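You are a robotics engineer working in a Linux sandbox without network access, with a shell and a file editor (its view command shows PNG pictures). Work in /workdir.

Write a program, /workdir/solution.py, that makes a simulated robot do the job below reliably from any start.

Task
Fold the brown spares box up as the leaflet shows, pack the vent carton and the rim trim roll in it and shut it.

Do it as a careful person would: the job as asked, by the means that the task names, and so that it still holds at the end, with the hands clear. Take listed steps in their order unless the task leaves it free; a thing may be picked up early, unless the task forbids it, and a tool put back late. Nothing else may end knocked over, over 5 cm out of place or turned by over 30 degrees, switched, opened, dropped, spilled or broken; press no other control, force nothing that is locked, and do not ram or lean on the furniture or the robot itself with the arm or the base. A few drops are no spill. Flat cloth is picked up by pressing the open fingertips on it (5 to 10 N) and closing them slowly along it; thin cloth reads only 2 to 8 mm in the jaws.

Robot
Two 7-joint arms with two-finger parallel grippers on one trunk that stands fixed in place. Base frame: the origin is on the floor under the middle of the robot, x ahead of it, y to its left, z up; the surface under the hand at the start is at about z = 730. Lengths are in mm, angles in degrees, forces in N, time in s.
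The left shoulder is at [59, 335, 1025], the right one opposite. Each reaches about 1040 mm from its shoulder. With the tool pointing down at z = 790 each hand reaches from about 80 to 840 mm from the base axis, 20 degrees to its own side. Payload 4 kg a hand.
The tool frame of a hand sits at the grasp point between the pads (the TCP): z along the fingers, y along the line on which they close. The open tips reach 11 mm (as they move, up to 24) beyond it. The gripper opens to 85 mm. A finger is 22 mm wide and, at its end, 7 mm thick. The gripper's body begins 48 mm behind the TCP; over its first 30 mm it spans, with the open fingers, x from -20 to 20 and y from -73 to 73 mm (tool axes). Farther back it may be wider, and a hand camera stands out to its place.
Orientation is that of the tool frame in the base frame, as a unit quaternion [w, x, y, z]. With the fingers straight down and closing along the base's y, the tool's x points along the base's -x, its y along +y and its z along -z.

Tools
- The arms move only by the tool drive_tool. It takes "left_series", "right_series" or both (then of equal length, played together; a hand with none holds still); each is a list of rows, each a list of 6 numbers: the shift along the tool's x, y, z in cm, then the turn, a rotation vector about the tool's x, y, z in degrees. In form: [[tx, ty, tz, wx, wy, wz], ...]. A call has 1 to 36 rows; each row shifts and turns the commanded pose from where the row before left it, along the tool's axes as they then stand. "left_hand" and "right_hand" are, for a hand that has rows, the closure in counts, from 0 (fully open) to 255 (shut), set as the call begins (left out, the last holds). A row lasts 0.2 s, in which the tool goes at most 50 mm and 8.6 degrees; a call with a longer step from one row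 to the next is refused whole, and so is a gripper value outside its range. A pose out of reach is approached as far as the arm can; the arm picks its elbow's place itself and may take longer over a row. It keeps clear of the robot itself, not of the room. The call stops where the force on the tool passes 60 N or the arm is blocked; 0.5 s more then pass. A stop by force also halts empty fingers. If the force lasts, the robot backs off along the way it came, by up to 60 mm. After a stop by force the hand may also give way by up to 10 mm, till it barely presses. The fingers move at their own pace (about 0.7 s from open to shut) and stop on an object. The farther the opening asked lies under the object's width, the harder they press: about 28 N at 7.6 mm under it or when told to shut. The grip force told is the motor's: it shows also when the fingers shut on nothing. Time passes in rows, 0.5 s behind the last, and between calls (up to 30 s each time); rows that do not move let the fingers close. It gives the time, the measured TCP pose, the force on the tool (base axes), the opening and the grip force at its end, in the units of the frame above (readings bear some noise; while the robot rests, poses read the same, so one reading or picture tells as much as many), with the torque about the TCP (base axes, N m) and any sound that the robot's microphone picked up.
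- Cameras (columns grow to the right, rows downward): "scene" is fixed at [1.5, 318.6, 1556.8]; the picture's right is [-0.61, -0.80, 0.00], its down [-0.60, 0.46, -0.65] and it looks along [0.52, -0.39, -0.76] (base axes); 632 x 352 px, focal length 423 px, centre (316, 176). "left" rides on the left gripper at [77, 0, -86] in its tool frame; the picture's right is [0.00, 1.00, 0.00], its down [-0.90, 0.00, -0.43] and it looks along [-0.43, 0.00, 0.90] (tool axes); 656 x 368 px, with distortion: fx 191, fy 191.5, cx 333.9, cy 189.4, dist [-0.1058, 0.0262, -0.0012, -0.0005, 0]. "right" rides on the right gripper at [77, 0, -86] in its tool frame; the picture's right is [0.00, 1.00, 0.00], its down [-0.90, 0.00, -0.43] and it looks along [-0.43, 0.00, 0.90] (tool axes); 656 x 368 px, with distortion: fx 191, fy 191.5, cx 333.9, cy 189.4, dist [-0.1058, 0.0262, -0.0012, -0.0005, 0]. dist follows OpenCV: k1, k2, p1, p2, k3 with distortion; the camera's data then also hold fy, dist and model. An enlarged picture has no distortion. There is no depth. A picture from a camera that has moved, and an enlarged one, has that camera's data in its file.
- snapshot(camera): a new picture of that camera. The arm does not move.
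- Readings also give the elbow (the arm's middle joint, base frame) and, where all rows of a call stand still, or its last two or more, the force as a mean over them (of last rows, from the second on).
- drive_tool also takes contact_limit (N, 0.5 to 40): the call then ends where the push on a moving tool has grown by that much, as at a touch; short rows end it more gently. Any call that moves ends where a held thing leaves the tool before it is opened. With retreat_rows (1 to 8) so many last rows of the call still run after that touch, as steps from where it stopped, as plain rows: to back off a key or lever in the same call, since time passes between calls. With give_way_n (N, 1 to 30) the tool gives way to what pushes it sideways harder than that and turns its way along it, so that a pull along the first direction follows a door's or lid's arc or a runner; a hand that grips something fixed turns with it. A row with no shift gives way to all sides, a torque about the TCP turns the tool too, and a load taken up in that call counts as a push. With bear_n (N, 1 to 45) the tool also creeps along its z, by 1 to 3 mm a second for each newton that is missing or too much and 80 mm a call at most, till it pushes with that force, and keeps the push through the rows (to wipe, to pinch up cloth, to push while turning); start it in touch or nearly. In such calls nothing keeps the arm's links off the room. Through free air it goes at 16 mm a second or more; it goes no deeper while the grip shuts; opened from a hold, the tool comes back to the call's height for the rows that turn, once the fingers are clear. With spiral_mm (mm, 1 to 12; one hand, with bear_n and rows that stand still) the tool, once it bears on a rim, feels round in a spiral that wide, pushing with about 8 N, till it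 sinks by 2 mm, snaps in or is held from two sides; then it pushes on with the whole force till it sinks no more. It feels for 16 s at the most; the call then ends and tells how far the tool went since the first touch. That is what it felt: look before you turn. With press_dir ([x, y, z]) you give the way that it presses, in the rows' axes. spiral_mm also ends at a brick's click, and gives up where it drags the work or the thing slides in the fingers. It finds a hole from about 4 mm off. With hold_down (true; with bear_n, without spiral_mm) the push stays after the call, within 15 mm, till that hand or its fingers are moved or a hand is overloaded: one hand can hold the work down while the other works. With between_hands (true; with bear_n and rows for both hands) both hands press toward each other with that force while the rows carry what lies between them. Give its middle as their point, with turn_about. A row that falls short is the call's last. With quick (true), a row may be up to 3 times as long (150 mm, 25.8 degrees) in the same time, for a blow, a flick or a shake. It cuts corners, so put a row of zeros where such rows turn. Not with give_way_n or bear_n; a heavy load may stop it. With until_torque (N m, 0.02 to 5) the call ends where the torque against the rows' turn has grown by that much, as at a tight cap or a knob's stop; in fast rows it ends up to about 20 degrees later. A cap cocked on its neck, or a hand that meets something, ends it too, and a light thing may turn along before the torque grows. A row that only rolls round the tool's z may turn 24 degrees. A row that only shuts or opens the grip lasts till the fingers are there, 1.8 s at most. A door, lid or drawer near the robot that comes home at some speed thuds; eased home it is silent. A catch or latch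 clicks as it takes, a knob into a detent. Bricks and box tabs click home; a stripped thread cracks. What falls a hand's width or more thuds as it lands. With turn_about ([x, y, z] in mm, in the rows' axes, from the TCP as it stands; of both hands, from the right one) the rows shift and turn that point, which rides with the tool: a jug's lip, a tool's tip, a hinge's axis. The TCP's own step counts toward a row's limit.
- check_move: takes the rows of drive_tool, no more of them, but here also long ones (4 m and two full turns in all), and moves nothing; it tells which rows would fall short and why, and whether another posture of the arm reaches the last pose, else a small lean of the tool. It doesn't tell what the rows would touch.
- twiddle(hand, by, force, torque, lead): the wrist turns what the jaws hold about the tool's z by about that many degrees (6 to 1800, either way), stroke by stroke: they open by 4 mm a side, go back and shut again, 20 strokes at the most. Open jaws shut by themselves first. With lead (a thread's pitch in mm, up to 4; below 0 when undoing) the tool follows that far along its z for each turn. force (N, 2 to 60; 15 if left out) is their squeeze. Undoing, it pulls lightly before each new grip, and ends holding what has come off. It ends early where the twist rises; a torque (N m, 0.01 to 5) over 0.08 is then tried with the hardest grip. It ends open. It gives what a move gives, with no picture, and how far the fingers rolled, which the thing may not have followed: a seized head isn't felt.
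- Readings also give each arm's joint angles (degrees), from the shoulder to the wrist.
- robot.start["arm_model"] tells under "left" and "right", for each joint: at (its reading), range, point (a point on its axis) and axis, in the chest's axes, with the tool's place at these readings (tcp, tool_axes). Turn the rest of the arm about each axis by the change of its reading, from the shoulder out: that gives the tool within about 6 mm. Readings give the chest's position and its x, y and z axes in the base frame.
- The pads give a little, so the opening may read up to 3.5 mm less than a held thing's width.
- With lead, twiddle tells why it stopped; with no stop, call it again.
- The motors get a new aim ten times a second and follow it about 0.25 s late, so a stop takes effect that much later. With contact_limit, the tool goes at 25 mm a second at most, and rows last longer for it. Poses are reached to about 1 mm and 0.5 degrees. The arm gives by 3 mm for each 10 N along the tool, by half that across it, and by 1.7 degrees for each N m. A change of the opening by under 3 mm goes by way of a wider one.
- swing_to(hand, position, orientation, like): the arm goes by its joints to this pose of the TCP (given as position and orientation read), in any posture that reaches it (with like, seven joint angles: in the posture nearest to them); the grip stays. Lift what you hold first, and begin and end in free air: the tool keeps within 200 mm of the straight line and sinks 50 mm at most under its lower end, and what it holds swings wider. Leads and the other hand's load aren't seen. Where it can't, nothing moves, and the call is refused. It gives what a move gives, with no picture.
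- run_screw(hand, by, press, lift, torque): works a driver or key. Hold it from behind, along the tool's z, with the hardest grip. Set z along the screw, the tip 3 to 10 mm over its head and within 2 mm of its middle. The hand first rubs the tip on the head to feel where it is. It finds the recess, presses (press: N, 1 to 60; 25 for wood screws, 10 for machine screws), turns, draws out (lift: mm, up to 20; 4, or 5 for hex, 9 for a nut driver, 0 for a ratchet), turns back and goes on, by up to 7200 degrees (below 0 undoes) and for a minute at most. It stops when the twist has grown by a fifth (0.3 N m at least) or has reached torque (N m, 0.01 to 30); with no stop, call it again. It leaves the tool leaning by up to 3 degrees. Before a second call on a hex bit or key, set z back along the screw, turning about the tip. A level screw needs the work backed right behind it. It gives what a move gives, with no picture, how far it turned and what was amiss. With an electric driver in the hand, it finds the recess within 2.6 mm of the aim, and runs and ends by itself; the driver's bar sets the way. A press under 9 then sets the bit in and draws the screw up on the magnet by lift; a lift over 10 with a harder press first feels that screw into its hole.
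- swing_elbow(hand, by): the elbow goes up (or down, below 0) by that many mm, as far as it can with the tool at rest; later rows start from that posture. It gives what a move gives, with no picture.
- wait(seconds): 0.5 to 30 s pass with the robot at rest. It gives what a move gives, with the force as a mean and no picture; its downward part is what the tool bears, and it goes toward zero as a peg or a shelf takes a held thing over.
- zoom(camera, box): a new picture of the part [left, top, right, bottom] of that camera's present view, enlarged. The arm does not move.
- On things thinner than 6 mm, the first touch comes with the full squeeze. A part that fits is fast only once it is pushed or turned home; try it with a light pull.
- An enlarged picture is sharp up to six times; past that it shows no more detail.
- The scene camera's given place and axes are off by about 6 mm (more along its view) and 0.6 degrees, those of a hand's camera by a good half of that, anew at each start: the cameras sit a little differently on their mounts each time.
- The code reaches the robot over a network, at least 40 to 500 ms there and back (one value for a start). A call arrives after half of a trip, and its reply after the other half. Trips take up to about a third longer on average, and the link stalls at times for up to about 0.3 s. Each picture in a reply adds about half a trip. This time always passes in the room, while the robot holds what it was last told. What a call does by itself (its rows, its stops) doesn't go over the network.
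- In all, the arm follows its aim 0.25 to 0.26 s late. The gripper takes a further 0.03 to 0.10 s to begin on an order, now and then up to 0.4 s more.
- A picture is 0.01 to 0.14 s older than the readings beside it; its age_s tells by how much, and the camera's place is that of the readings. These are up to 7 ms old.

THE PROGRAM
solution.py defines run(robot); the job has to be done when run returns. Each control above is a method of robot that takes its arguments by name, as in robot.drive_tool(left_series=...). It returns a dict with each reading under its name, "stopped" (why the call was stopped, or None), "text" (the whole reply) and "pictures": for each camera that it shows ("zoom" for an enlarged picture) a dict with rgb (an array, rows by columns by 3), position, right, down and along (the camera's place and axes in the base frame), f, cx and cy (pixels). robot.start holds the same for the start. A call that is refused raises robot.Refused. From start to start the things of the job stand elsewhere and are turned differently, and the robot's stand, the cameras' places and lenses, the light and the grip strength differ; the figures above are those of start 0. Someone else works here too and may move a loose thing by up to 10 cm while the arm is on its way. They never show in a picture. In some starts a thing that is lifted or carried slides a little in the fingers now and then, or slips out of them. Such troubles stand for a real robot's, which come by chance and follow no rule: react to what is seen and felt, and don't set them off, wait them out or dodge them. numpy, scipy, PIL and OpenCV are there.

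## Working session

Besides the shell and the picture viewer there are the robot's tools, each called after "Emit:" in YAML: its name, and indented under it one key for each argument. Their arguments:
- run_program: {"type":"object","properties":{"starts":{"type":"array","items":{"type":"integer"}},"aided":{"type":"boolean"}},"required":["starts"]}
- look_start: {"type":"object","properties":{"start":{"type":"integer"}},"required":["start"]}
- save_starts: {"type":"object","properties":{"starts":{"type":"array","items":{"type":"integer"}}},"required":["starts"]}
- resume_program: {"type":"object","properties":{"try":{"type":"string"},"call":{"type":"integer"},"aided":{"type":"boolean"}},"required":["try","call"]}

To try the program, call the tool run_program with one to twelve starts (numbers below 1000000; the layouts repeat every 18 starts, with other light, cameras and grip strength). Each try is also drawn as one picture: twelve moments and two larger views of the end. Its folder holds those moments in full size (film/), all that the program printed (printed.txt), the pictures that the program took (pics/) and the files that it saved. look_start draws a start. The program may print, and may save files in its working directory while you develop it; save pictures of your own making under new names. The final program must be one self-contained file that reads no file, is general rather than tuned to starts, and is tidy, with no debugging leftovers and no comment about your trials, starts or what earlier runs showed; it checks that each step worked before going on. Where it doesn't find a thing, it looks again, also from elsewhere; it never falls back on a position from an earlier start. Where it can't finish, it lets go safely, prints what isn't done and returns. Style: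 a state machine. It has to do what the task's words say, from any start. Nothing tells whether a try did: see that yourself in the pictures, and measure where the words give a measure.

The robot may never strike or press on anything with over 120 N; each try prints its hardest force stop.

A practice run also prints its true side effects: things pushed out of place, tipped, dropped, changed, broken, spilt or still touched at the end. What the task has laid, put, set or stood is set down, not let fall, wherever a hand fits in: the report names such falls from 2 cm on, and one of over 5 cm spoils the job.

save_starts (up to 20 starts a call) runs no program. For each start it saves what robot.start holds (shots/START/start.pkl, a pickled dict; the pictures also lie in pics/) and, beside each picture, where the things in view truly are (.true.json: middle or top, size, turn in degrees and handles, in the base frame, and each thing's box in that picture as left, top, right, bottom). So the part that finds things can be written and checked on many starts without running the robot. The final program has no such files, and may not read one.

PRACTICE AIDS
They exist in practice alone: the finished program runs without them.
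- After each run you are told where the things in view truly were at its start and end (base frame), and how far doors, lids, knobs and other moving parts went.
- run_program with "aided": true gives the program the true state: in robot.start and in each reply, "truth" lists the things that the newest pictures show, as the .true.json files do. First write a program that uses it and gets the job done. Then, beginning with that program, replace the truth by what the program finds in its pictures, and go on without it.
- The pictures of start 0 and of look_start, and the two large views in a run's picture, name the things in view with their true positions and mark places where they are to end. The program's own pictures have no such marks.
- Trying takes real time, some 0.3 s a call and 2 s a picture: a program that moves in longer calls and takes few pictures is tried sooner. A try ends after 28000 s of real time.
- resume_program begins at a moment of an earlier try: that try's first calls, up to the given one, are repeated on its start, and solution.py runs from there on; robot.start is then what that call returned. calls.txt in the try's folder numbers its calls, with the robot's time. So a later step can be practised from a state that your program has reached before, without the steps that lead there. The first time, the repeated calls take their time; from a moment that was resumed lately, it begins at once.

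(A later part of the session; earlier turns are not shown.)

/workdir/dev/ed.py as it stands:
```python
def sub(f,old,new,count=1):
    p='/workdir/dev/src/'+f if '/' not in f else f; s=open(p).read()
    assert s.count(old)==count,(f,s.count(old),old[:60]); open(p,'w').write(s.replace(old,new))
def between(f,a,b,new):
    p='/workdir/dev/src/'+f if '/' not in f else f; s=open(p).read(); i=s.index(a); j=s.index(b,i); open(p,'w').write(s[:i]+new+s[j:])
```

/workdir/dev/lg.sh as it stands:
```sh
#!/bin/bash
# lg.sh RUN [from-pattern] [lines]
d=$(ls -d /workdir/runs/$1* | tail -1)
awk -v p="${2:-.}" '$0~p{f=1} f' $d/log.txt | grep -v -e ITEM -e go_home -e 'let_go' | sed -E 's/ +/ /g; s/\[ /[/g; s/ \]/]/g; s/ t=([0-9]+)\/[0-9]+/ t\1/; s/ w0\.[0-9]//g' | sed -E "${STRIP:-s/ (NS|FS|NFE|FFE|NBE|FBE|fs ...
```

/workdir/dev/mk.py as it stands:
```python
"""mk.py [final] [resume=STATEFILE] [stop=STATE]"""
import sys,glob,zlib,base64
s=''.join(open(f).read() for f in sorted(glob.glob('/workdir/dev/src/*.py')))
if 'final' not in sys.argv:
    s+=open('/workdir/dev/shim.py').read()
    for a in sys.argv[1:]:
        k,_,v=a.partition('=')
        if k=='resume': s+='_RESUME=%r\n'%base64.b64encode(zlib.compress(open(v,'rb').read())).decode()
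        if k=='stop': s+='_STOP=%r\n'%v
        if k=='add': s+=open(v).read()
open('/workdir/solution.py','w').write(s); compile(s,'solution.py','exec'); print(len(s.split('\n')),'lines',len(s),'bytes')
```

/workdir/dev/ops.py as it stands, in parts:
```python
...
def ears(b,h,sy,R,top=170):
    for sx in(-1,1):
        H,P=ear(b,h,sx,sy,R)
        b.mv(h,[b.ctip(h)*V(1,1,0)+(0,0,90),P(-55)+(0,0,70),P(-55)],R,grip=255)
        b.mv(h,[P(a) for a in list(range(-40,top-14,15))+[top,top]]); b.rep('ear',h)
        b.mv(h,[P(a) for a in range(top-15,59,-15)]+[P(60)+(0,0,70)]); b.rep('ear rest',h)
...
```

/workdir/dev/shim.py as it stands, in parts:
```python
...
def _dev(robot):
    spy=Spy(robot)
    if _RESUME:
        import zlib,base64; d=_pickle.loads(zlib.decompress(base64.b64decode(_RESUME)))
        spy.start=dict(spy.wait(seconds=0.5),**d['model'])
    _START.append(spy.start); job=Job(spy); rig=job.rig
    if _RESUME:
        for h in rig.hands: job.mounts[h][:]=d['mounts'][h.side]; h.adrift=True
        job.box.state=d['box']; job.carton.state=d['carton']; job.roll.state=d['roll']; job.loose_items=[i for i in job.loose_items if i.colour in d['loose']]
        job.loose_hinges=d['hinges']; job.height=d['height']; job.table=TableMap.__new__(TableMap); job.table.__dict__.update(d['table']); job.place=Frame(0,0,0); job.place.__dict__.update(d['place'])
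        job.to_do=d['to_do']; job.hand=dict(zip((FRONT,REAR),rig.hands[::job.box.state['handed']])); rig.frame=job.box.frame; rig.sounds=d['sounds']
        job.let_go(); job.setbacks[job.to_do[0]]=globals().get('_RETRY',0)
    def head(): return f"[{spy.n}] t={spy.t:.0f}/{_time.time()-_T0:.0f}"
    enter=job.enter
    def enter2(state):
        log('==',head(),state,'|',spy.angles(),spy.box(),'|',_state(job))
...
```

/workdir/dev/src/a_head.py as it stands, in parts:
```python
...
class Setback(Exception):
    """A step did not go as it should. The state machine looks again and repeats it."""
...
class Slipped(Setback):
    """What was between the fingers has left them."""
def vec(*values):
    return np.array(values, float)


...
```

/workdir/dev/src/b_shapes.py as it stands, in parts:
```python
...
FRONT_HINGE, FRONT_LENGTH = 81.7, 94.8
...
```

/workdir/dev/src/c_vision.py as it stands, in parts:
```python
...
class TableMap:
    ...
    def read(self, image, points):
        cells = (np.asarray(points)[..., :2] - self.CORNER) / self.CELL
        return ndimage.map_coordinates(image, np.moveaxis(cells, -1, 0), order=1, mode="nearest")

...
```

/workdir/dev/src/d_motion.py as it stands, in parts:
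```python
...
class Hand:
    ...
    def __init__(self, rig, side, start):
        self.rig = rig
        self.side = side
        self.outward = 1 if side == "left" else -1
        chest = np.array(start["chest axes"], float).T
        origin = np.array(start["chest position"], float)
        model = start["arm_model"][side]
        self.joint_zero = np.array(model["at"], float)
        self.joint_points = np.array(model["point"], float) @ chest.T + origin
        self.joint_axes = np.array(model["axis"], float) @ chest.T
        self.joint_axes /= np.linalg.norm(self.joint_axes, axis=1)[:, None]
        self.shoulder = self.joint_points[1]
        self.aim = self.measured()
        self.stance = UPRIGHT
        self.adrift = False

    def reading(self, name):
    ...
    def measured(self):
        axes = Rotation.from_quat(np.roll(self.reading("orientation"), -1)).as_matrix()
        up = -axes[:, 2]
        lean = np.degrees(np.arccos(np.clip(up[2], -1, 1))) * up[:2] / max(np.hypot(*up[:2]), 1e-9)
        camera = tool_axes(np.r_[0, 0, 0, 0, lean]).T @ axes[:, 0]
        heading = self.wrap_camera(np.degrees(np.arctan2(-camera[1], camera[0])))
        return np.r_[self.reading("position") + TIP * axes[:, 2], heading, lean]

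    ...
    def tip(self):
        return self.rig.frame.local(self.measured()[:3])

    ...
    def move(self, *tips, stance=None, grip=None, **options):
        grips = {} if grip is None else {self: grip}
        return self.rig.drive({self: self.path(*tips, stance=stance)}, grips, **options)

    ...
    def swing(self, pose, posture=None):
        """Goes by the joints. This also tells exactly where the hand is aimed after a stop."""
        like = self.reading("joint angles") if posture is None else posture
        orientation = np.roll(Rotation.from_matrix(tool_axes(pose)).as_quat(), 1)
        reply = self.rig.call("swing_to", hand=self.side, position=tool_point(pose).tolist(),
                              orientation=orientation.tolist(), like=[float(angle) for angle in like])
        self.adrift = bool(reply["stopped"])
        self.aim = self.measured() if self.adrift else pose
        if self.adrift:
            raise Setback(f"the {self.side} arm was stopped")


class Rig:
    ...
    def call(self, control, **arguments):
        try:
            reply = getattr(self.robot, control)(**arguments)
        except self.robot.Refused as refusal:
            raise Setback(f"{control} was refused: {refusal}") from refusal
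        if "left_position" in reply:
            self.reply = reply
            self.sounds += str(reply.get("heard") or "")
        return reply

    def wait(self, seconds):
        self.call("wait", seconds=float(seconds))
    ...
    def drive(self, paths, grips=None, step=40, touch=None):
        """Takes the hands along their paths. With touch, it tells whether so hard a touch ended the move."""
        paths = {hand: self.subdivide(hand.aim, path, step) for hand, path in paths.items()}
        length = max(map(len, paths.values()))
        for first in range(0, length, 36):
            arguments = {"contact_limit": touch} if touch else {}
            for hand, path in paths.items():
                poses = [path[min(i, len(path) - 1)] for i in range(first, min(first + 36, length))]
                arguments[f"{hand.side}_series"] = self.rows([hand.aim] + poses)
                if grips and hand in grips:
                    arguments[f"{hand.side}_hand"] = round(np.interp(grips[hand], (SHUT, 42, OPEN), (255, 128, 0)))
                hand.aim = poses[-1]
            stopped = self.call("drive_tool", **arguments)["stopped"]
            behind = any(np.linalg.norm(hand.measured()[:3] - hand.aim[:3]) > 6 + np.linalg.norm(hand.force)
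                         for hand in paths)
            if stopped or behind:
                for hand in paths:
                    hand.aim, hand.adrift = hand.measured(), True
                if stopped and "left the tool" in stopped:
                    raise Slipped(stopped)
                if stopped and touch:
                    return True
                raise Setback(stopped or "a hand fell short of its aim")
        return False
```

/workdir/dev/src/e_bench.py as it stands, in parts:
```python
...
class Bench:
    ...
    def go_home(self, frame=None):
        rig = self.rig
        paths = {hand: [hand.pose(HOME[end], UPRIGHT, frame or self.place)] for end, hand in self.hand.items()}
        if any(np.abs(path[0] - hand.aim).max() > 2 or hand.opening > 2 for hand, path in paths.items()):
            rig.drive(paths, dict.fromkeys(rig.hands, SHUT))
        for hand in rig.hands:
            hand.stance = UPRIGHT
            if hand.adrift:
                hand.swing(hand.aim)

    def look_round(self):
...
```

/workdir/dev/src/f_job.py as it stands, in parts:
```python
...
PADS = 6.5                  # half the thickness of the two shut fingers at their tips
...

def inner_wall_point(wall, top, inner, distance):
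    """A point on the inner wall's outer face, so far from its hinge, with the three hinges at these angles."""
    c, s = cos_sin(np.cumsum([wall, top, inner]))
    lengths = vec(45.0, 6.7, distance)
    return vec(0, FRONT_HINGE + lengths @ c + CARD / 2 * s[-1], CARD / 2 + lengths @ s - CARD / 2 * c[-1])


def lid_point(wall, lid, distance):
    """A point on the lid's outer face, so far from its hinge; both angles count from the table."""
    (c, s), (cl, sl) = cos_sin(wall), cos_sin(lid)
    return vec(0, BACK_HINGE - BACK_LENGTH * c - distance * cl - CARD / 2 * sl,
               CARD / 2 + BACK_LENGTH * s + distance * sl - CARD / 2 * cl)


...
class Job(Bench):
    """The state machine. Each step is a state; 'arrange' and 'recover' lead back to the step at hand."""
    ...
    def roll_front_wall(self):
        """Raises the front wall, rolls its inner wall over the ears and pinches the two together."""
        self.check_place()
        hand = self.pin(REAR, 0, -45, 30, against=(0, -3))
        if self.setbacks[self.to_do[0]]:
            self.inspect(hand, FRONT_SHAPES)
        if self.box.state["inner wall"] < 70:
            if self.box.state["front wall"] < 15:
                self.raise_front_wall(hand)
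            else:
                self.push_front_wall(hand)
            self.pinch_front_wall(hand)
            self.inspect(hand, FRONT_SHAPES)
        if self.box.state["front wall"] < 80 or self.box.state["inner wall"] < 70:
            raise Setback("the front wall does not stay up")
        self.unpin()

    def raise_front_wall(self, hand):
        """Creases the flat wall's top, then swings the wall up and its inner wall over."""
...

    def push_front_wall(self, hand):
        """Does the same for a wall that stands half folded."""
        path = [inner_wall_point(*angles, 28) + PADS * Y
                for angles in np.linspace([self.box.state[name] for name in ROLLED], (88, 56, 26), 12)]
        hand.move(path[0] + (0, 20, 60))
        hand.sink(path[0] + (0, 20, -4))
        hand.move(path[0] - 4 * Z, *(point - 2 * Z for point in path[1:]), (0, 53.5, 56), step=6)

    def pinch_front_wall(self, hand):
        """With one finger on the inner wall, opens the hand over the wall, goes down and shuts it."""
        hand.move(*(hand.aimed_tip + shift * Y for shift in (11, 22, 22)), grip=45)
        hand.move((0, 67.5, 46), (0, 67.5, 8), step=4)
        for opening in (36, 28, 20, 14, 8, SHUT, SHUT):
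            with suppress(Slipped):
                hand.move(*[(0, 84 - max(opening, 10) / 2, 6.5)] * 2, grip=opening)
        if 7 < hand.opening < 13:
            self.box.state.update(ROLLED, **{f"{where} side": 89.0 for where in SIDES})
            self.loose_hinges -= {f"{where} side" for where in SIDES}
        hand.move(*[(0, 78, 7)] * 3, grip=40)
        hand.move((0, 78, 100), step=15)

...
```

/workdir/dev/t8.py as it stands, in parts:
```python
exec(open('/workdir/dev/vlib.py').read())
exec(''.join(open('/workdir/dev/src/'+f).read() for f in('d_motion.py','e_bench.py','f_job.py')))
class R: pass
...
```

```bash
cd /workdir; python3 - <<'E'
exec(open('/workdir/dev/ed.py').read())
f='d_motion.py'
sub(f,'''        self.adrift = False
''','')
sub(f,'''        """Goes by the joints. This also tells exactly where the hand is aimed after a stop."""''','''        """Goes by the joints. This also sets the hand's aim anew, which stops and loads leave a little off."""''')
sub(f,'''        self.adrift = bool(reply["stopped"])
        self.aim = self.measured() if self.adrift else pose
        if self.adrift:
            raise Setback(f"the {self.side} arm was stopped")
''','''        if reply["stopped"]:
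            raise Setback(reply["stopped"])
        self.aim = pose
''')
sub(f,'''            self.sounds += str(reply.get("heard") or "")
''','''            self.sounds += str(reply.get("heard") or "")
            for hand in self.hands if reply["stopped"] else ():
                hand.aim = hand.measured()
''')
between(f,'            behind = any(','        return False','''            if stopped and "left the tool" in stopped:
                raise Slipped(stopped)
            if stopped and touch:
                return True
            if stopped:
                raise Setback(stopped)
            for hand in paths:
                if np.linalg.norm(hand.measured()[:3] - hand.aim[:3]) > 12 + np.linalg.norm(hand.force):
                    hand.aim = hand.measured()
                    raise Setback(f"the {hand.side} hand fell short of its aim")
''')
sub('e_bench.py','''            if hand.adrift:
                hand.swing(hand.aim)
''','''            hand.swing(hand.aim)
''')
sub('/workdir/dev/shim.py','; h.adrift=True','')
f='f_job.py'
sub(f,'''                self.raise_front_wall(hand)
            else:
                self.push_front_wall(hand)
''','''                self.raise_front_wall(hand)
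            self.flatten_wall_top(hand)
''')
between(f,'    def push_front_wall','    def pinch_front_wall','''    def flatten_wall_top(self, hand):
        """Pushes the creased wall upright, rides over its top and presses that down on the ears."""
        hand.move(hand.aimed_tip * (1, 1, 0) + 115 * Z, (0, 165, 115), (0, 165, 25), step=25)
        hand.move(*(vec(0, FRONT_HINGE + PADS + 38 * c, 38 * s) for c, s in map(cos_sin, range(30, 91, 15))), step=5)
        for p in [(0,87,46),(0,82,50),(0,76,49),(0,70,46),(0,63,43),(0,62,37)]: hand.move(p, step=3)
        hand.move((0,60,51), step=3)

''')
sub(f,'''        hand.move(*(hand.aimed_tip + shift * Y for shift in (11, 22, 22)), grip=45)
''','''        hand.move((0, 68, 52), (0, 76, 52), (0, 76, 52), grip=45)
''')
between(f,'def inner_wall_point','def lid_point','')
E
cat > dev/x2.py <<'E'
_STOP='fold the far wing'
_pin=Job.pin
def _p(self,*a,**k):
    w=_pin(self,*a,**k)
    if self.to_do[0]=='roll the front wall' and not self.setbacks[self.to_do[0]]:
        pose=w.pose; w.pose=lambda tip,stance,frame=None: pose(np.asarray(tip,float)+(OFF if tip[2]>8 or tip[1]<170 else OFF*(1,1,0)),stance,frame)
    return w
Job.pin=_p
E
python3 dev/mk.py resume=runs/036_start0/state_129.pkl add=dev/x2.py add=<(echo "OFF=vec(0,-3,2.5)")
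```

```text
1515 lines 463454 bytes
```

Emit:
resume_program:
  try: "runs/036_start0"
  call: 129
  aided: true

```text
start 0: the program ran to its end; ended at 515 s after 177 calls; force stops 1, the hardest at 60 N; side effects: none; picture: runs/039_start0/film.png
truly, at the start (base frame, mm): brown spares box middle [526.0, -147.0, 731.0], turned -162.0 degrees; vent carton middle [483.0, 134.0, 744.0], turned -38.0 degrees; brown spares box inside top [527.0, -148.0, 733.0], turned -162.0 degrees; rim trim roll middle [363.0, 76.0, 740.0], turned 39.0 degrees; brown spares box back wall middle [558.0, -246.0, 731.0], turned to -0.0 degrees (shut 90.0, open 0.0); brown spares box right back ear middle [445.0, -282.0, 731.0], turned to 0.0 degrees (shut 90.0, open 0.0); brown spares box right side middle [413.0, -183.0, 731.0], turned to 0.0 degrees (shut 90.0, open 0.0); brown spares box lid middle [589.0, -340.0, 731.0], turned to 0.0 degrees (shut 90.0, open 0.0); brown spares box right lid wing middle [486.0, -376.0, 731.0], turned to 0.0 degrees (shut 90.0, open 0.0); brown spares box front wall middle [494.0, -47.0, 731.0], turned to -0.0 degrees (shut 90.0, open 0.0); brown spares box left back ear middle [671.0, -209.0, 731.0], turned to 0.0 degrees (shut 90.0, open 0.0); brown spares box left side middle [640.0, -110.0, 731.0], turned to 0.0 degrees (shut 90.0, open 0.0); brown spares box right front ear middle [380.0, -82.0, 731.0], turned to -0.0 degrees (shut 90.0, open 0.0); brown spares box wall top middle [486.0, -23.0, 731.0], turned to -0.0 degrees (shut 90.0, open 0.0); brown spares box left lid wing middle [694.0, -309.0, 731.0], turned to 0.0 degrees (shut 90.0, open 0.0); brown spares box inner wall middle [479.0, 1.0, 731.0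], turned to 0.0 degrees (shut 90.0, open 0.0)
truly, at the end (base frame, mm): brown spares box middle [470.0, -154.0, 731.0], turned -179.0 degrees; vent carton middle [483.0, 134.0, 744.0], turned -38.0 degrees; brown spares box inside top [470.0, -156.0, 733.0], turned -179.0 degrees; rim trim roll middle [363.0, 76.0, 740.0], turned 39.0 degrees; brown spares box back wall middle [471.0, -258.0, 732.0], turned to 0.1 degrees (shut 90.0, open 0.0); brown spares box wall top middle [469.0, -64.0, 777.0], turned to 75.7 degrees (shut 90.0, open 0.0); brown spares box inner wall middle [469.0, -88.0, 784.0], turned to 15.0 degrees (shut 90.0, open 0.0); brown spares box lid middle [472.0, -357.0, 732.0], turned to -0.1 degrees (shut 90.0, open 0.0); brown spares box left back ear middle [589.0, -256.0, 736.0], turned to 0.2 degrees (shut 90.0, open 0.0); brown spares box right back ear middle [352.0, -259.0, 732.0], turned to 0.6 degrees (shut 90.0, open 0.0); brown spares box front wall middle [469.0, -67.0, 753.0], turned to 75.1 degrees (shut 90.0, open 0.0); brown spares box left side middle [588.0, -153.0, 736.0], turned to 10.6 degrees (shut 90.0, open 0.0); brown spares box right side middle [350.0, -155.0, 732.0], turned to 0.2 degrees (shut 90.0, open 0.0); brown spares box right lid wing middle [363.0, -361.0, 732.0], turned to 0.7 degrees (shut 90.0, open 0.0); brown spares box left lid wing middle [581.0, -359.0, 732.0], turned to 0.7 degrees (shut 90.0, open 0.0); brown spares box left front ear middle [587.0, -46.0, 736.0], turned to -0.0 degrees (shut 90.0, open 0.0)
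truly, parts that move: brown spares box back wall turns from 90 (shut) to 0 (open) degrees: -0 at the start, -0 to 2.5 on the way, 0.1 at the end; brown spares box right back ear turns from 90 (shut) to 0 (open) degrees: 0 at the start, 0 to 0.6 on the way, 0.6 at the end; brown spares box right side turns from 90 (shut) to 0 (open) degrees: 0 at the start, 0 to 1.2 on the way, 0.2 at the end; brown spares box lid turns from 90 (shut) to 0 (open) degrees: 0 at the start, -0.5 to 0.3 on the way, -0.1 at the end; brown spares box right lid wing turns from 90 (shut) to 0 (open) degrees: 0 at the start, 0 to 0.8 on the way, 0.7 at the end; brown spares box front wall turns from 90 (shut) to 0 (open) degrees: -0 at the start, -0.1 to 141.9 on the way, 75.1 at the end; brown spares box left back ear turns from 90 (shut) to 0 (open) degrees: 0 at the start, 0 to 0.2 on the way, 0.2 at the end; brown spares box left side turns from 90 (shut) to 0 (open) degrees: 0 at the start, 0 to 54.8 on the way, 10.6 at the end
roll the front wall: the things are not where the work needs them
roll the front wall: the front wall does not stay up
roll the front wall: the front wall does not stay up
roll the front wall: the front wall does not stay up
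roll the front wall: the front wall does not stay up
Not done: roll the front wall, lock the front wall, fold the far wing, fold the near wing, fold the flap, raise the back wall, pack the vent carton, pack the rim trim roll, shut the lid
```

```bash
cd /workdir; STRIP='s/ (NBE|FBE|fs|ns|ffe|fbe|nfe|nbe|FS|FFE)=-?[0-9]+\??//g; s/ e\[[^]]*\]//g' dev/lg.sh 039 'set_against' 50
```

```text
 [41] t299 set_against_edge l [0.5 186.9 71.3] F[-1. -0.2 -0.2] NW=1 FWg=1?
 [42] t302 set_against_edge l [-0.1 187.3 5.] F[0.1 -0.9 0.4] NW=1 FWg=1?
 [43] t305 set_against_edge l [0. 181.3 0.3] F[-0. 15.7 8.] NW=1 FWg=1?
 [44] t306 raise_front_wall l [0.2 164.9 35.3] F[0.4 12.9 6.9] WT=22 IW=28 NW=1 FWg=1?
 [45] t307 raise_front_wall l [-0.4 194.9 0.2] F[0.1 -0. 2.3] FW=1 WT=5 IW=8 NW=1 FWg=1?
 [46] t309 raise_front_wall l [-0.7 187.5 0.4] F[-3.8 14.9 5.4] WT=6 IW=9 NW=1 FWg=1?
 [47] t314 raise_front_wall l [-1.1 83.8 74.9] F[0.8 1.8 2.7] FW=73 WT=24 IW=29 NW=1 FWg=1?
 [48] t318 raise_front_wall l [0.1 49.7 60.] F[-0.2 -0.1 4.2] FW=110 WT=19 IW=23 NW=1 FWg=1?
 [49] t321 flatten_wall_top l [-0.4 160.7 26.5] F[-0.2 0.5 0.] FW=54 WT=11 IW=15 NW=1 FWg=1?
 [50] t325 flatten_wall_top l [1. 85.5 40.7] F[0.8 1.4 0.6] FW=100 WT=12 IW=15 NW=1 FWg=1?
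 [51] t326 flatten_wall_top l [-0.8 84.6 48.6] F[-0.4 2.4 0.2] FW=98 WT=12 IW=15 NW=1 FWg=1?
 [52] t327 flatten_wall_top l [0.1 80.4 51.8] F[-0.3 1.2 -0.6] FW=99 WT=12 IW=15 NW=1 FWg=1?
 [53] t329 flatten_wall_top l [-0.2 73.9 51.] F[-0.5 1.8 1.4] FW=105 WT=12 IW=15 NW=1 FWg=1?
 [54] t330 flatten_wall_top l [1. 67.6 48.3] F[-0.6 1.7 2.9] FW=112 WT=12 IW=15 NW=1 FWg=1?
 [55] t331 flatten_wall_top l [0.5 60.9 45.] F[0.3 2.5 1.4] FW=121 WT=12 IW=15 NW=1 FWg=1?
 [56] t332 flatten_wall_top l [0.2 59.7 40.7] F[-0.6 0.6 2.5] FW=125 WT=12 IW=15 NW=1 FWg=1?
 [57] t334 flatten_wall_top l [0.6 58.2 53.2] F[-0.2 1.2 -0.2] FW=115 WT=12 IW=15 NW=1 FWg=1?
 [58] t335 pinch_front_wall l [-0.3 72.3 56.5] F[0.8 0.8 1.4] w45.5 FW=117 WT=12 IW=15 NW=1 FWg=1?
 [59] t339 pinch_front_wall l [-0. 54.8 21.7] F[-1.7 -6.3 16.4] w48.2 FW=141 WT=48 IW=22 NW=1 FWg=1?
 [60] t340 pinch_front_wall l [-0. 49.9 22.2] F[-2.2 -7.7 19.7] w39.6 FW=142 WT=50 IW=19 NW=1 FWg=1?
 [61] t342 pinch_front_wall l [-0.3 51.3 24.2] F[-1.2 -11.3 20.3] w31.5 FW=142 WT=52 IW=16 NW=1 FWg=1?
 [62] t343 pinch_front_wall l [0.1 51. 25.6] F[0.3 -18.5 19.6] w24.3 FW=140 WT=56 IW=15 NW=1 FWg=1?
 [63] t345 pinch_front_wall l [-0. 51.8 27.] F[-1. -21.2 20.2] w17.7 FW=137 WT=64 IW=13 NW=1 FWg=1?
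 [64] t346 pinch_front_wall l [0. 53.4 29.3] F[-1.4 -19.3 24.5] w15.2 FW=133 WT=76 IW=6 NW=1 FWg=1?
 [65] t347 pinch_front_wall l [0. 53.5 29.3] F[-2.6 -20.2 25.6] w15.2 FW=133 WT=76 IW=6 NW=1 FWg=1?
 [66] t348 pinch_front_wall l [0. 53.7 29.3] F[-1.1 -20.2 24.8] w15.2 FW=133 WT=76 IW=6 NW=1 FWg=1?
 [67] t349 pinch_front_wall l [0.1 64.5 23.9] F[-2.5 -6.3 20.5] w42.2 FW=140 WT=65 IW=6 NW=1 FWg=1?
 [68] t351 pinch_front_wall l [0.5 76.3 104.2] F[0.6 -0.1 0.3] w39.9 FW=83 WT=41 IW=15 NW=1 FWg=1?
 [69] t352 inspect l [18.8 180.4 213.7] F[0.5 0.8 -0.3] w39.9 FW=83 WT=41 IW=15 NW=1 FWg=1
 [70] t352 LOOK q=0.84 est (471.0,-155.9,729.6) 0.9 fw=73 wt=55 iw=27 | box [471.0, -155.0, 731.0] -179.0 0 FW=83 WT=41 IW=15 NW=1 FWg=1
!! SETBACK [70] t352 Setback the front wall does not stay up
== [70] t352 recover | FW=83 WT=41 IW=15 NW=1 FWg=1 box [471.0, -155.0, 731.0] -179.0 0 | est (471.0,-155.9,729.6) 0.9 fw=73 wt=55 iw=27
== [72] t358 roll the front wall | FW=83 WT=41 IW=15 NW=1 FWg=1 box [471.0, -155.0, 731.0] -179.0 0 | est (471.0,-155.9,729.6) 0.9 fw=73 wt=55 iw=27
 [77] t361 LOOK q=0.64 est (470.8,-155.9,729.6) 0.8 fw=73 wt=55 iw=27 | box [471.0, -155.0, 731.0] -179.0 0 
 [78] t365 pin r [1.2 -42.2 71.] F[0.1 -0. 0.4] l [19.2 180.4 212.8] F[-0.7 0. -0.3] FW=83 WT=41 IW=15 NW=1 FWg=1
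 [79] t368 pin r [0.5 -44.5 12.4] F[0. 0.4 0.7] FW=83 WT=41 IW=15 NW=1 FWg=1
 [80] t370 pin r [0.6 -44.4 3.5] F[1.4 -2.8 29.4] FW=83 WT=41 IW=15 NW=1 FWg=1
 [81] t370 LOOK q=0.81 est (471.0,-155.4,729.6) 0.9 fw=73 wt=55 iw=27 | box [471.0, -155.0, 731.0] -179.0 0 
 [82] t371 inspect l [19.4 178.5 215.6] F[0.4 -0.4 -0.5] FW=83 WT=41 IW=15 NW=1 FWg=1
 [83] t371 LOOK q=0.82 est (471.5,-155.7,729.6) 0.9 fw=73 wt=77 iw=38 | box [471.0, -155.0, 731.0] -179.0 0 FW=83 WT=41 IW=15 NW=1 FWg=1
 [84] t374 flatten_wall_top l [-2.5 161. 26.3] F[0.7 -0.7 0.3] FW=83 WT=41 IW=15 NW=1? FWg=1
 [85] t378 flatten_wall_top l [0.3 85.8 41.2] F[-0.2 0.7 -0.1] FW=100 WT=40 IW=15 NW=1? FWg=1
 [86] t379 flatten_wall_top l [0.5 85.1 48.] F[-0.4 0.4 0.] FW=94 WT=40 IW=15 NW=1? FWg=1
 [87] t380 flatten_wall_top l [-0. 79.2 51.5] F[-0.1 0.7 -0.7] FW=96 WT=40 IW=15 NW=1? FWg=1
 [88] t382 flatten_wall_top l [-0.6 73.3 50.8] F[0.3 1. 1.1] FW=102 WT=40 IW=15 NW=1? FWg=1
 [89] t383 flatten_wall_top l [-0.4 66.6 48.1] F[-0.9 -0.6 2.4] FW=110 WT=40 IW=15 NW=1? FWg=1
 [90] t384 flatten_wall_top l [0.1 59.6 44.1] F[-0.7 0.9 1.2] FW=120 WT=40 IW=15 NW=1? FWg=1
 [91] t385 flatten_wall_top l [0.3 57. 41.3] F[-0.9 -1. 3.4] FW=124 WT=40 IW=15 NW=1? FWg=1
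 [92] t387 flatten_wall_top l [-1.5 57.1 52.3] F[-0.5 1. 0.8] FW=108 WT=40 IW=15 NW=1? FWg=1
 [93] t388 pinch_front_wall l [-0.4 73.5 55.9] F[-0.3 0.6 1.2] w45.1 FW=104 WT=41 IW=15 NW=1? FWg=1
```

```bash
cd /workdir; ls; wc -l dev/src/*.py; cat dev/mk.py; cat dev/shim.py; cat dev/src/a_head.py dev/src/b_shapes.py
```

```text
dev
m1.png
m2.png
pics
runs
shots
solution.py
start0
tab.py
   72 dev/src/a_head.py
  132 dev/src/b_shapes.py
  252 dev/src/c_vision.py
  226 dev/src/d_motion.py
  348 dev/src/e_bench.py
  388 dev/src/f_job.py
 1418 total
"""mk.py [final] [resume=STATEFILE] [stop=STATE]"""
import sys,glob,zlib,base64
s=''.join(open(f).read() for f in sorted(glob.glob('/workdir/dev/src/*.py')))
if 'final' not in sys.argv:
    s+=open('/workdir/dev/shim.py').read()
    for a in sys.argv[1:]:
        k,_,v=a.partition('=')
        if k=='resume': s+='_RESUME=%r\n'%base64.b64encode(zlib.compress(open(v,'rb').read())).decode()
        if k=='stop': s+='_STOP=%r\n'%v
        if k=='add': s+=open(v).read()
open('/workdir/solution.py','w').write(s); compile(s,'solution.py','exec'); print(len(s.split('\n')),'lines',len(s),'bytes')


# ======================= development shim (not part of the final program) =======================
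import time as _time, pickle as _pickle
np.set_printoptions(precision=1,suppress=True,linewidth=200)
_T0=_time.time(); _LOG=open('log.txt','w')
def log(*a):
    _LOG.write(' '.join(str(x) for x in a)+'\n'); _LOG.flush()
_SH={'right side':'NS','left side':'FS','right front ear':'NFE','left front ear':'FFE','right back ear':'NBE','left back ear':'FBE','front wall':'FW','wall top':'WT','inner wall':'IW','back wall':'BW','lid':'LID','right lid wing':'NW','left lid wing':'FWg','lid flap':'FL'}
class Spy:
    def __init__(s,robot):
        s.r=robot; s.start=robot.start; s.Refused=robot.Refused; s.n=0; s.truth={}; s.fresh=set(); s.t=0; s.note(robot.start); s.rig=None
    def note(s,r):
        s.t=r.get('time_s',s.t)
        if r.get('truth'):
            s.fresh=set()
            for t in r['truth']: s.truth[t['name']]=t; s.fresh.add(t['name'])
    def angles(s):
        return ' '.join(f"{v}={s.truth['brown spares box '+k]['now']:.0f}{'' if 'brown spares box '+k in s.fresh else '?'}" for k,v in _SH.items() if 'brown spares box '+k in s.truth and abs(s.truth['brown spares box '+k]['now'])>0.5)
    def box(s):
        b=s.truth.get('brown spares box')
        return f"box {b['centre']} {b['yaw']} {b['tilt']}" if b else ''
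    def __getattr__(s,name):
        def f(**kw):
            r=getattr(s.r,name)(**kw); s.n+=1; s.note(r)
            for l in r['text'].split('\n'):
                if 'left_position' in r and not l.startswith(('time_s','left_','right_','chest','stops so')) and 'joints allow' not in l and l.strip(): log('   TEXT',l[:250])
            return r
        return f
def _state(job):
    s=job.box.state
    return f"est ({s['x']:.1f},{s['y']:.1f},{s['z']:.1f}) {s['yaw']:.1f} "+' '.join(f"{''.join(w[0] for w in k.split())}={v:.0f}" for k,v in s.items() if k not in('x','y','z','yaw','handed') and abs(v)>.5)
def _save(job,spy,tag):
    d=dict(mounts={h.side:m for h,m in job.mounts.items()},box=job.box.state,carton=job.carton.state,roll=job.roll.state,loose=[i.colour for i in job.loose_items],hinges=job.loose_hinges,height=job.height,table=job.table.__dict__ if job.table else None,place=job.place.__dict__ if job.place else None,to_do=job.to_do,model={k:_START[0][k] for k in('arm_model','chest axes','chest position')},sounds=job.rig.sounds)
    _pickle.dump(d,open(f'state_{spy.n}.pkl','wb'))
_START=[]; _RESUME=None; _STOP=None; _VERBOSE=True
def _dev(robot):
    spy=Spy(robot)
    if _RESUME:
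        import zlib,base64; d=_pickle.loads(zlib.decompress(base64.b64decode(_RESUME)))
        spy.start=dict(spy.wait(seconds=0.5),**d['model'])
    _START.append(spy.start); job=Job(spy); rig=job.rig
    if _RESUME:
        for h in rig.hands: job.mounts[h][:]=d['mounts'][h.side]
        job.box.state=d['box']; job.carton.state=d['carton']; job.roll.state=d['roll']; job.loose_items=[i for i in job.loose_items if i.colour in d['loose']]
        job.loose_hinges=d['hinges']; job.height=d['height']; job.table=TableMap.__new__(TableMap); job.table.__dict__.update(d['table']); job.place=Frame(0,0,0); job.place.__dict__.update(d['place'])
        job.to_do=d['to_do']; job.hand=dict(zip((FRONT,REAR),rig.hands[::job.box.state['handed']])); rig.frame=job.box.frame; rig.sounds=d['sounds']
        job.let_go(); job.setbacks[job.to_do[0]]=globals().get('_RETRY',0)
    def head(): return f"[{spy.n}] t={spy.t:.0f}/{_time.time()-_T0:.0f}"
    enter=job.enter
    def enter2(state):
        log('==',head(),state,'|',spy.angles(),spy.box(),'|',_state(job))
        if state in job.steps and job.table: _save(job,spy,state)
        if state==_STOP: return 'end'
        try: return enter(state)
        except Setback as e: log('!! SETBACK',head(),type(e).__name__,e); raise
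    job.enter=enter2
    drive=rig.drive
    def drive2(paths,grips=None,step=40,touch=None):
        import sys; f=sys._getframe(1)
        while f.f_code.co_name in('move','sink','grip'): f=f.f_back
        try: return drive(paths,grips,step,touch)
        finally: log('  ',head(),f.f_code.co_name,*(f"{h.side[0]} {h.tip} e{(h.measured()-h.aim)[:3]@rig.frame.axes} F{h.force} w{h.opening}" for h in paths),spy.angles())
    rig.drive=drive2
    g=globals(); loc=g['locate']; ft=g['fit']; last=[0]
    def fit2(*a,**k): last[0]=ft(*a,**k); return last[0]
    g['fit']=fit2
    fb=job.follow_box
    def fb2(views,hinges=None):
        try: return fb(views,hinges)
        finally: log('  ',head(),f'LOOK q={last[0]:.2f}',_state(job),'|',spy.box(),spy.angles() if hinges else '')
    job.follow_box=fb2
    li=job.locate_item
    def li2(item,*a,**k):
        r=li(item,*a,**k); t=spy.truth.get('vent carton' if item is job.carton else 'rim trim roll',{})
        log('  ',head(),'ITEM',item.colour,r,f'q={last[0]:.2f}',item.frame.origin,round(item.state['yaw']),t.get('centre'),t.get('yaw'),t.get('tilt')); return r
    job.locate_item=li2
    cp=job.choose_place
    def cp2(*a):
        r=cp(*a); log('   PLACE',r.origin,r.handed); return r
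    job.choose_place=cp2
    try: job.run()
    except Exception:
        import traceback; log(traceback.format_exc()); raise
    log('== END',head(),job.to_do,spy.angles(),spy.box(),'|',_state(job))
run=_dev
"""Folds the brown spares box, packs the vent carton and the rim trim roll in it and shuts it.

The job is a state machine (class Job). Lengths are in mm, angles in degrees, forces in N.

Work is described in the box frame: its origin is on the table under the middle of the box's
floor, x points away from the robot, y toward the box's front wall and z up. Where the lid lies
to the robot's left the frame is mirrored and the hands swap their parts.
"""
from collections import Counter, namedtuple
from contextlib import suppress
from functools import partial

import cv2
import numpy as np
from scipy import ndimage
from scipy.spatial import cKDTree
from scipy.spatial.transform import Rotation

X, Y, Z = np.eye(3)
TABLE_HEIGHT = 730.0        # roughly; it is measured by touch


class Setback(Exception):
    """A step did not go as it should. The state machine looks again and repeats it."""


class Misplaced(Setback):
    """The box or an item does not lie where the work needs it."""


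class Slipped(Setback):
    """What was between the fingers has left them."""


def vec(*values):
    return np.array(values, float)


def cos_sin(angle):
    return np.cos(np.radians(angle)), np.sin(np.radians(angle))


def turn(axis, angle):
    """The matrix of a turn about a unit axis."""
    c, s = cos_sin(angle)
    x, y, z = axis
    return c * np.eye(3) + s * np.array([[0, -z, y], [z, 0, -x], [-y, x, 0]]) + (1 - c) * np.outer(axis, axis)


def wrap(angle, low=-180.0):
    return (angle - low) % 360.0 + low


class Frame:
    """A place on the table. With handed = -1 its y axis is mirrored."""

    def __init__(self, x, y, z, yaw=0.0, handed=1):
        self.origin = vec(x, y, z)
        self.yaw = yaw
        self.handed = handed
        self.axes = turn(Z, yaw) * vec(1, handed, 1)

    def world(self, points):
        return self.origin + np.asarray(points, float) @ self.axes.T

    def local(self, points):
        return (np.asarray(points, float) - self.origin) @ self.axes

    def heading(self, angle):
        return self.yaw + self.handed * angle


# ---------------------------------------------------------------------------------------------
# The shapes of the things
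# ---------------------------------------------------------------------------------------------

CARD = 3.0                  # thickness of the card
SIDE_HINGE, SIDE_LENGTH = 96.5, 45.2
EAR_HINGE = 78.2
FRONT_HINGE, FRONT_LENGTH = 81.7, 94.8
BACK_HINGE, BACK_LENGTH = -81.6, 44.8
LID_HINGE, LID_LENGTH = -126.4, 153.2
WING_HINGE, WING_LENGTH = 92.0, 36.5
FLAP_HINGE, FLAP_LENGTH = -279.6, 36.9
WALL_HEIGHT = 48.0
CARTON_SIZE = (80.0, 48.0, 28.0)
ROLL_DIAMETER, ROLL_HEIGHT = 56.0, 20.0
SIDES = {"far": 1, "near": -1}

# A convex piece of a thing. One that hangs on a parent folds up about the line through `hinge`
# that lies square to `outward`, by the angle that bears its name.
Slab = namedtuple("Slab", "name outline thickness parent hinge outward", defaults=(None, None, None))


def oblong(x0, x1, y0, y1):
    return [(x0, y0), (x1, y0), (x1, y1), (x0, y1)]


def blank_slabs():
    """The panels of the box as they lie when it is flat."""
    def across(name, parent, half, y0, y1, taper=0.0):
        outline = [(-half, y0), (half, y0), (half - taper, y1), (taper - half, y1)]
        return Slab(name, outline, CARD, parent, (0, y0), np.sign(y1 - y0) * Y)

    slabs = [
        Slab("floor", oblong(-SIDE_HINGE, SIDE_HINGE, BACK_HINGE, FRONT_HINGE), CARD),
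        across("front wall", "floor", 95.0, FRONT_HINGE, 126.7),
        across("wall top", "front wall", 94.0, 126.7, 133.4),
        across("inner wall", "wall top", 93.5, 133.4, FRONT_HINGE + FRONT_LENGTH, taper=3.0),
        across("back wall", "floor", 95.0, BACK_HINGE, LID_HINGE),
        across("lid", "back wall", WING_HINGE, LID_HINGE, FLAP_HINGE),
        across("flap", "lid", 87.5, FLAP_HINGE, FLAP_HINGE - FLAP_LENGTH, taper=12.3)]
    for where, sign in SIDES.items():
        def piece(name, parent, hinge, outward, outline):
            slabs.append(Slab(name, np.array(outline) * (sign, 1), CARD, parent,
                              (sign * hinge[0], hinge[1]), outward * vec(sign, 1, 1)))

        side = f"{where} side"
        piece(side, "floor", (SIDE_HINGE, 0), X, oblong(SIDE_HINGE, SIDE_HINGE + SIDE_LENGTH, -EAR_HINGE, EAR_HINGE))
        piece(f"{where} front ear", side, (0, EAR_HINGE), Y,
              [(99.5, EAR_HINGE), (140, EAR_HINGE), (140, 118), (130.3, 136.5), (99.5, 136.5)])
        piece(f"{where} back ear", side, (0, -EAR_HINGE), -Y,
              [(99.5, -EAR_HINGE), (140, -EAR_HINGE), (140, -110), (130, -130), (99.5, -130)])
        piece(f"{where} wing", "lid", (WING_HINGE, 0), X,
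              [(92, -131), (107, -140), (117.5, -153), (128.5, -173), (128.5, -258), (92, -273)])
        piece("inner wall", "wall top", (0, 133.4), Y, oblong(37, 69, 170, 179.5))
    return slabs


def carton_slabs(length, width, height):
    return [Slab("carton", oblong(-length / 2, length / 2, -width / 2, width / 2), height)]


def roll_slabs():
    return [Slab("roll", ROLL_DIAMETER / 2 * np.transpose(cos_sin(np.arange(0, 360, 15))), ROLL_HEIGHT)]


class Thing:
    """A body of slabs, with what is known of its place and its hinges."""

    def __init__(self, colour, slabs, spacing):
        self.colour = colour
        self.slabs = slabs
        self.state = dict(x=0.0, y=0.0, z=TABLE_HEIGHT, yaw=0.0, handed=1)
        self.state.update({slab.name: 0.0 for slab in slabs if slab.parent})
        self.corners, points, directions, owners = [], [], [], []
        for index, slab in enumerate(slabs):
            low = np.c_[slab.outline, np.zeros(len(slab.outline))]
            high = low + slab.thickness * Z
            self.corners.append(np.vstack([low, high]))
            for start, end in zip(np.vstack([low, high, low]),
                                  np.vstack([np.roll(low, 1, 0), np.roll(high, 1, 0), high])):
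                length = np.linalg.norm(end - start)
                count = round(length / spacing)
                points += [start + (end - start) * (i + 0.5) / count for i in range(count)]
                directions += [(end - start) / length] * count
                owners += [index] * count
        self.edge_points, self.edge_directions, self.owners = map(np.array, (points, directions, owners))

    @property
    def frame(self):
        return Frame(*(self.state[key] for key in ("x", "y", "z", "yaw", "handed")))

    def placements(self):
        """The turn and the shift that take each slab to where it is."""
        frame = self.frame
        placed = {}
        for slab in self.slabs:
            if slab.parent is None:
                placed[slab.name] = frame.axes, frame.origin
            elif slab.name not in placed:
                rotation, shift = placed[slab.parent]
                fold = turn(vec(slab.outward[1], -slab.outward[0], 0), self.state[slab.name])
                pivot = vec(*slab.hinge, CARD / 2)
                placed[slab.name] = rotation @ fold, shift + rotation @ (pivot - fold @ pivot)
        return [np.array(part) for part in zip(*(placed[slab.name] for slab in self.slabs))]

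    def edges(self, which=slice(None)):
        """Points on the slabs' edges, and the edges' directions there."""
        rotations, shifts = self.placements()
        rotations, shifts = rotations[self.owners[which]], shifts[self.owners[which]]
        return (np.einsum("nij,nj->ni", rotations, self.edge_points[which]) + shifts,
                np.einsum("nij,nj->ni", rotations, self.edge_directions[which]))

    def outline(self, eye, room):
        """The edge points on the outline as seen from the eye, with that much free background beside
        them: their indices, their places and the directions that lead away from the thing."""
        points, directions = self.edges()
        normals = np.cross(directions, points - eye)
        normals /= np.linalg.norm(normals, axis=1)[:, None] + 1e-9
        rays = points + np.multiply.outer([0.2, room, -0.2, -room], normals) - eye
        flat = rays[..., :2] / np.maximum(-rays[..., 2:], 1.0)
        covered = np.zeros(flat.shape[:2], bool)
        for corners, rotation, shift in zip(self.corners, *self.placements()):
            rays = corners @ rotation.T + shift - eye
            hull = cv2.convexHull((rays[:, :2] / np.maximum(-rays[:, 2:], 1.0)).astype(np.float32))[:, 0]
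            inward = (np.roll(hull, -1, 0) - hull) @ [[0, 1], [-1, 0]]
            covered |= np.all(flat @ inward.T >= np.sum(hull * inward, axis=1), axis=-1)
        ahead = ~covered[0] & ~covered[1] & covered[2] & covered[3]
        behind = covered[0] & covered[1] & ~covered[2] & ~covered[3]
        which = np.flatnonzero(ahead | behind)
        return which, points[which], normals[which] * np.where(ahead[which], 1, -1)[:, None]
```

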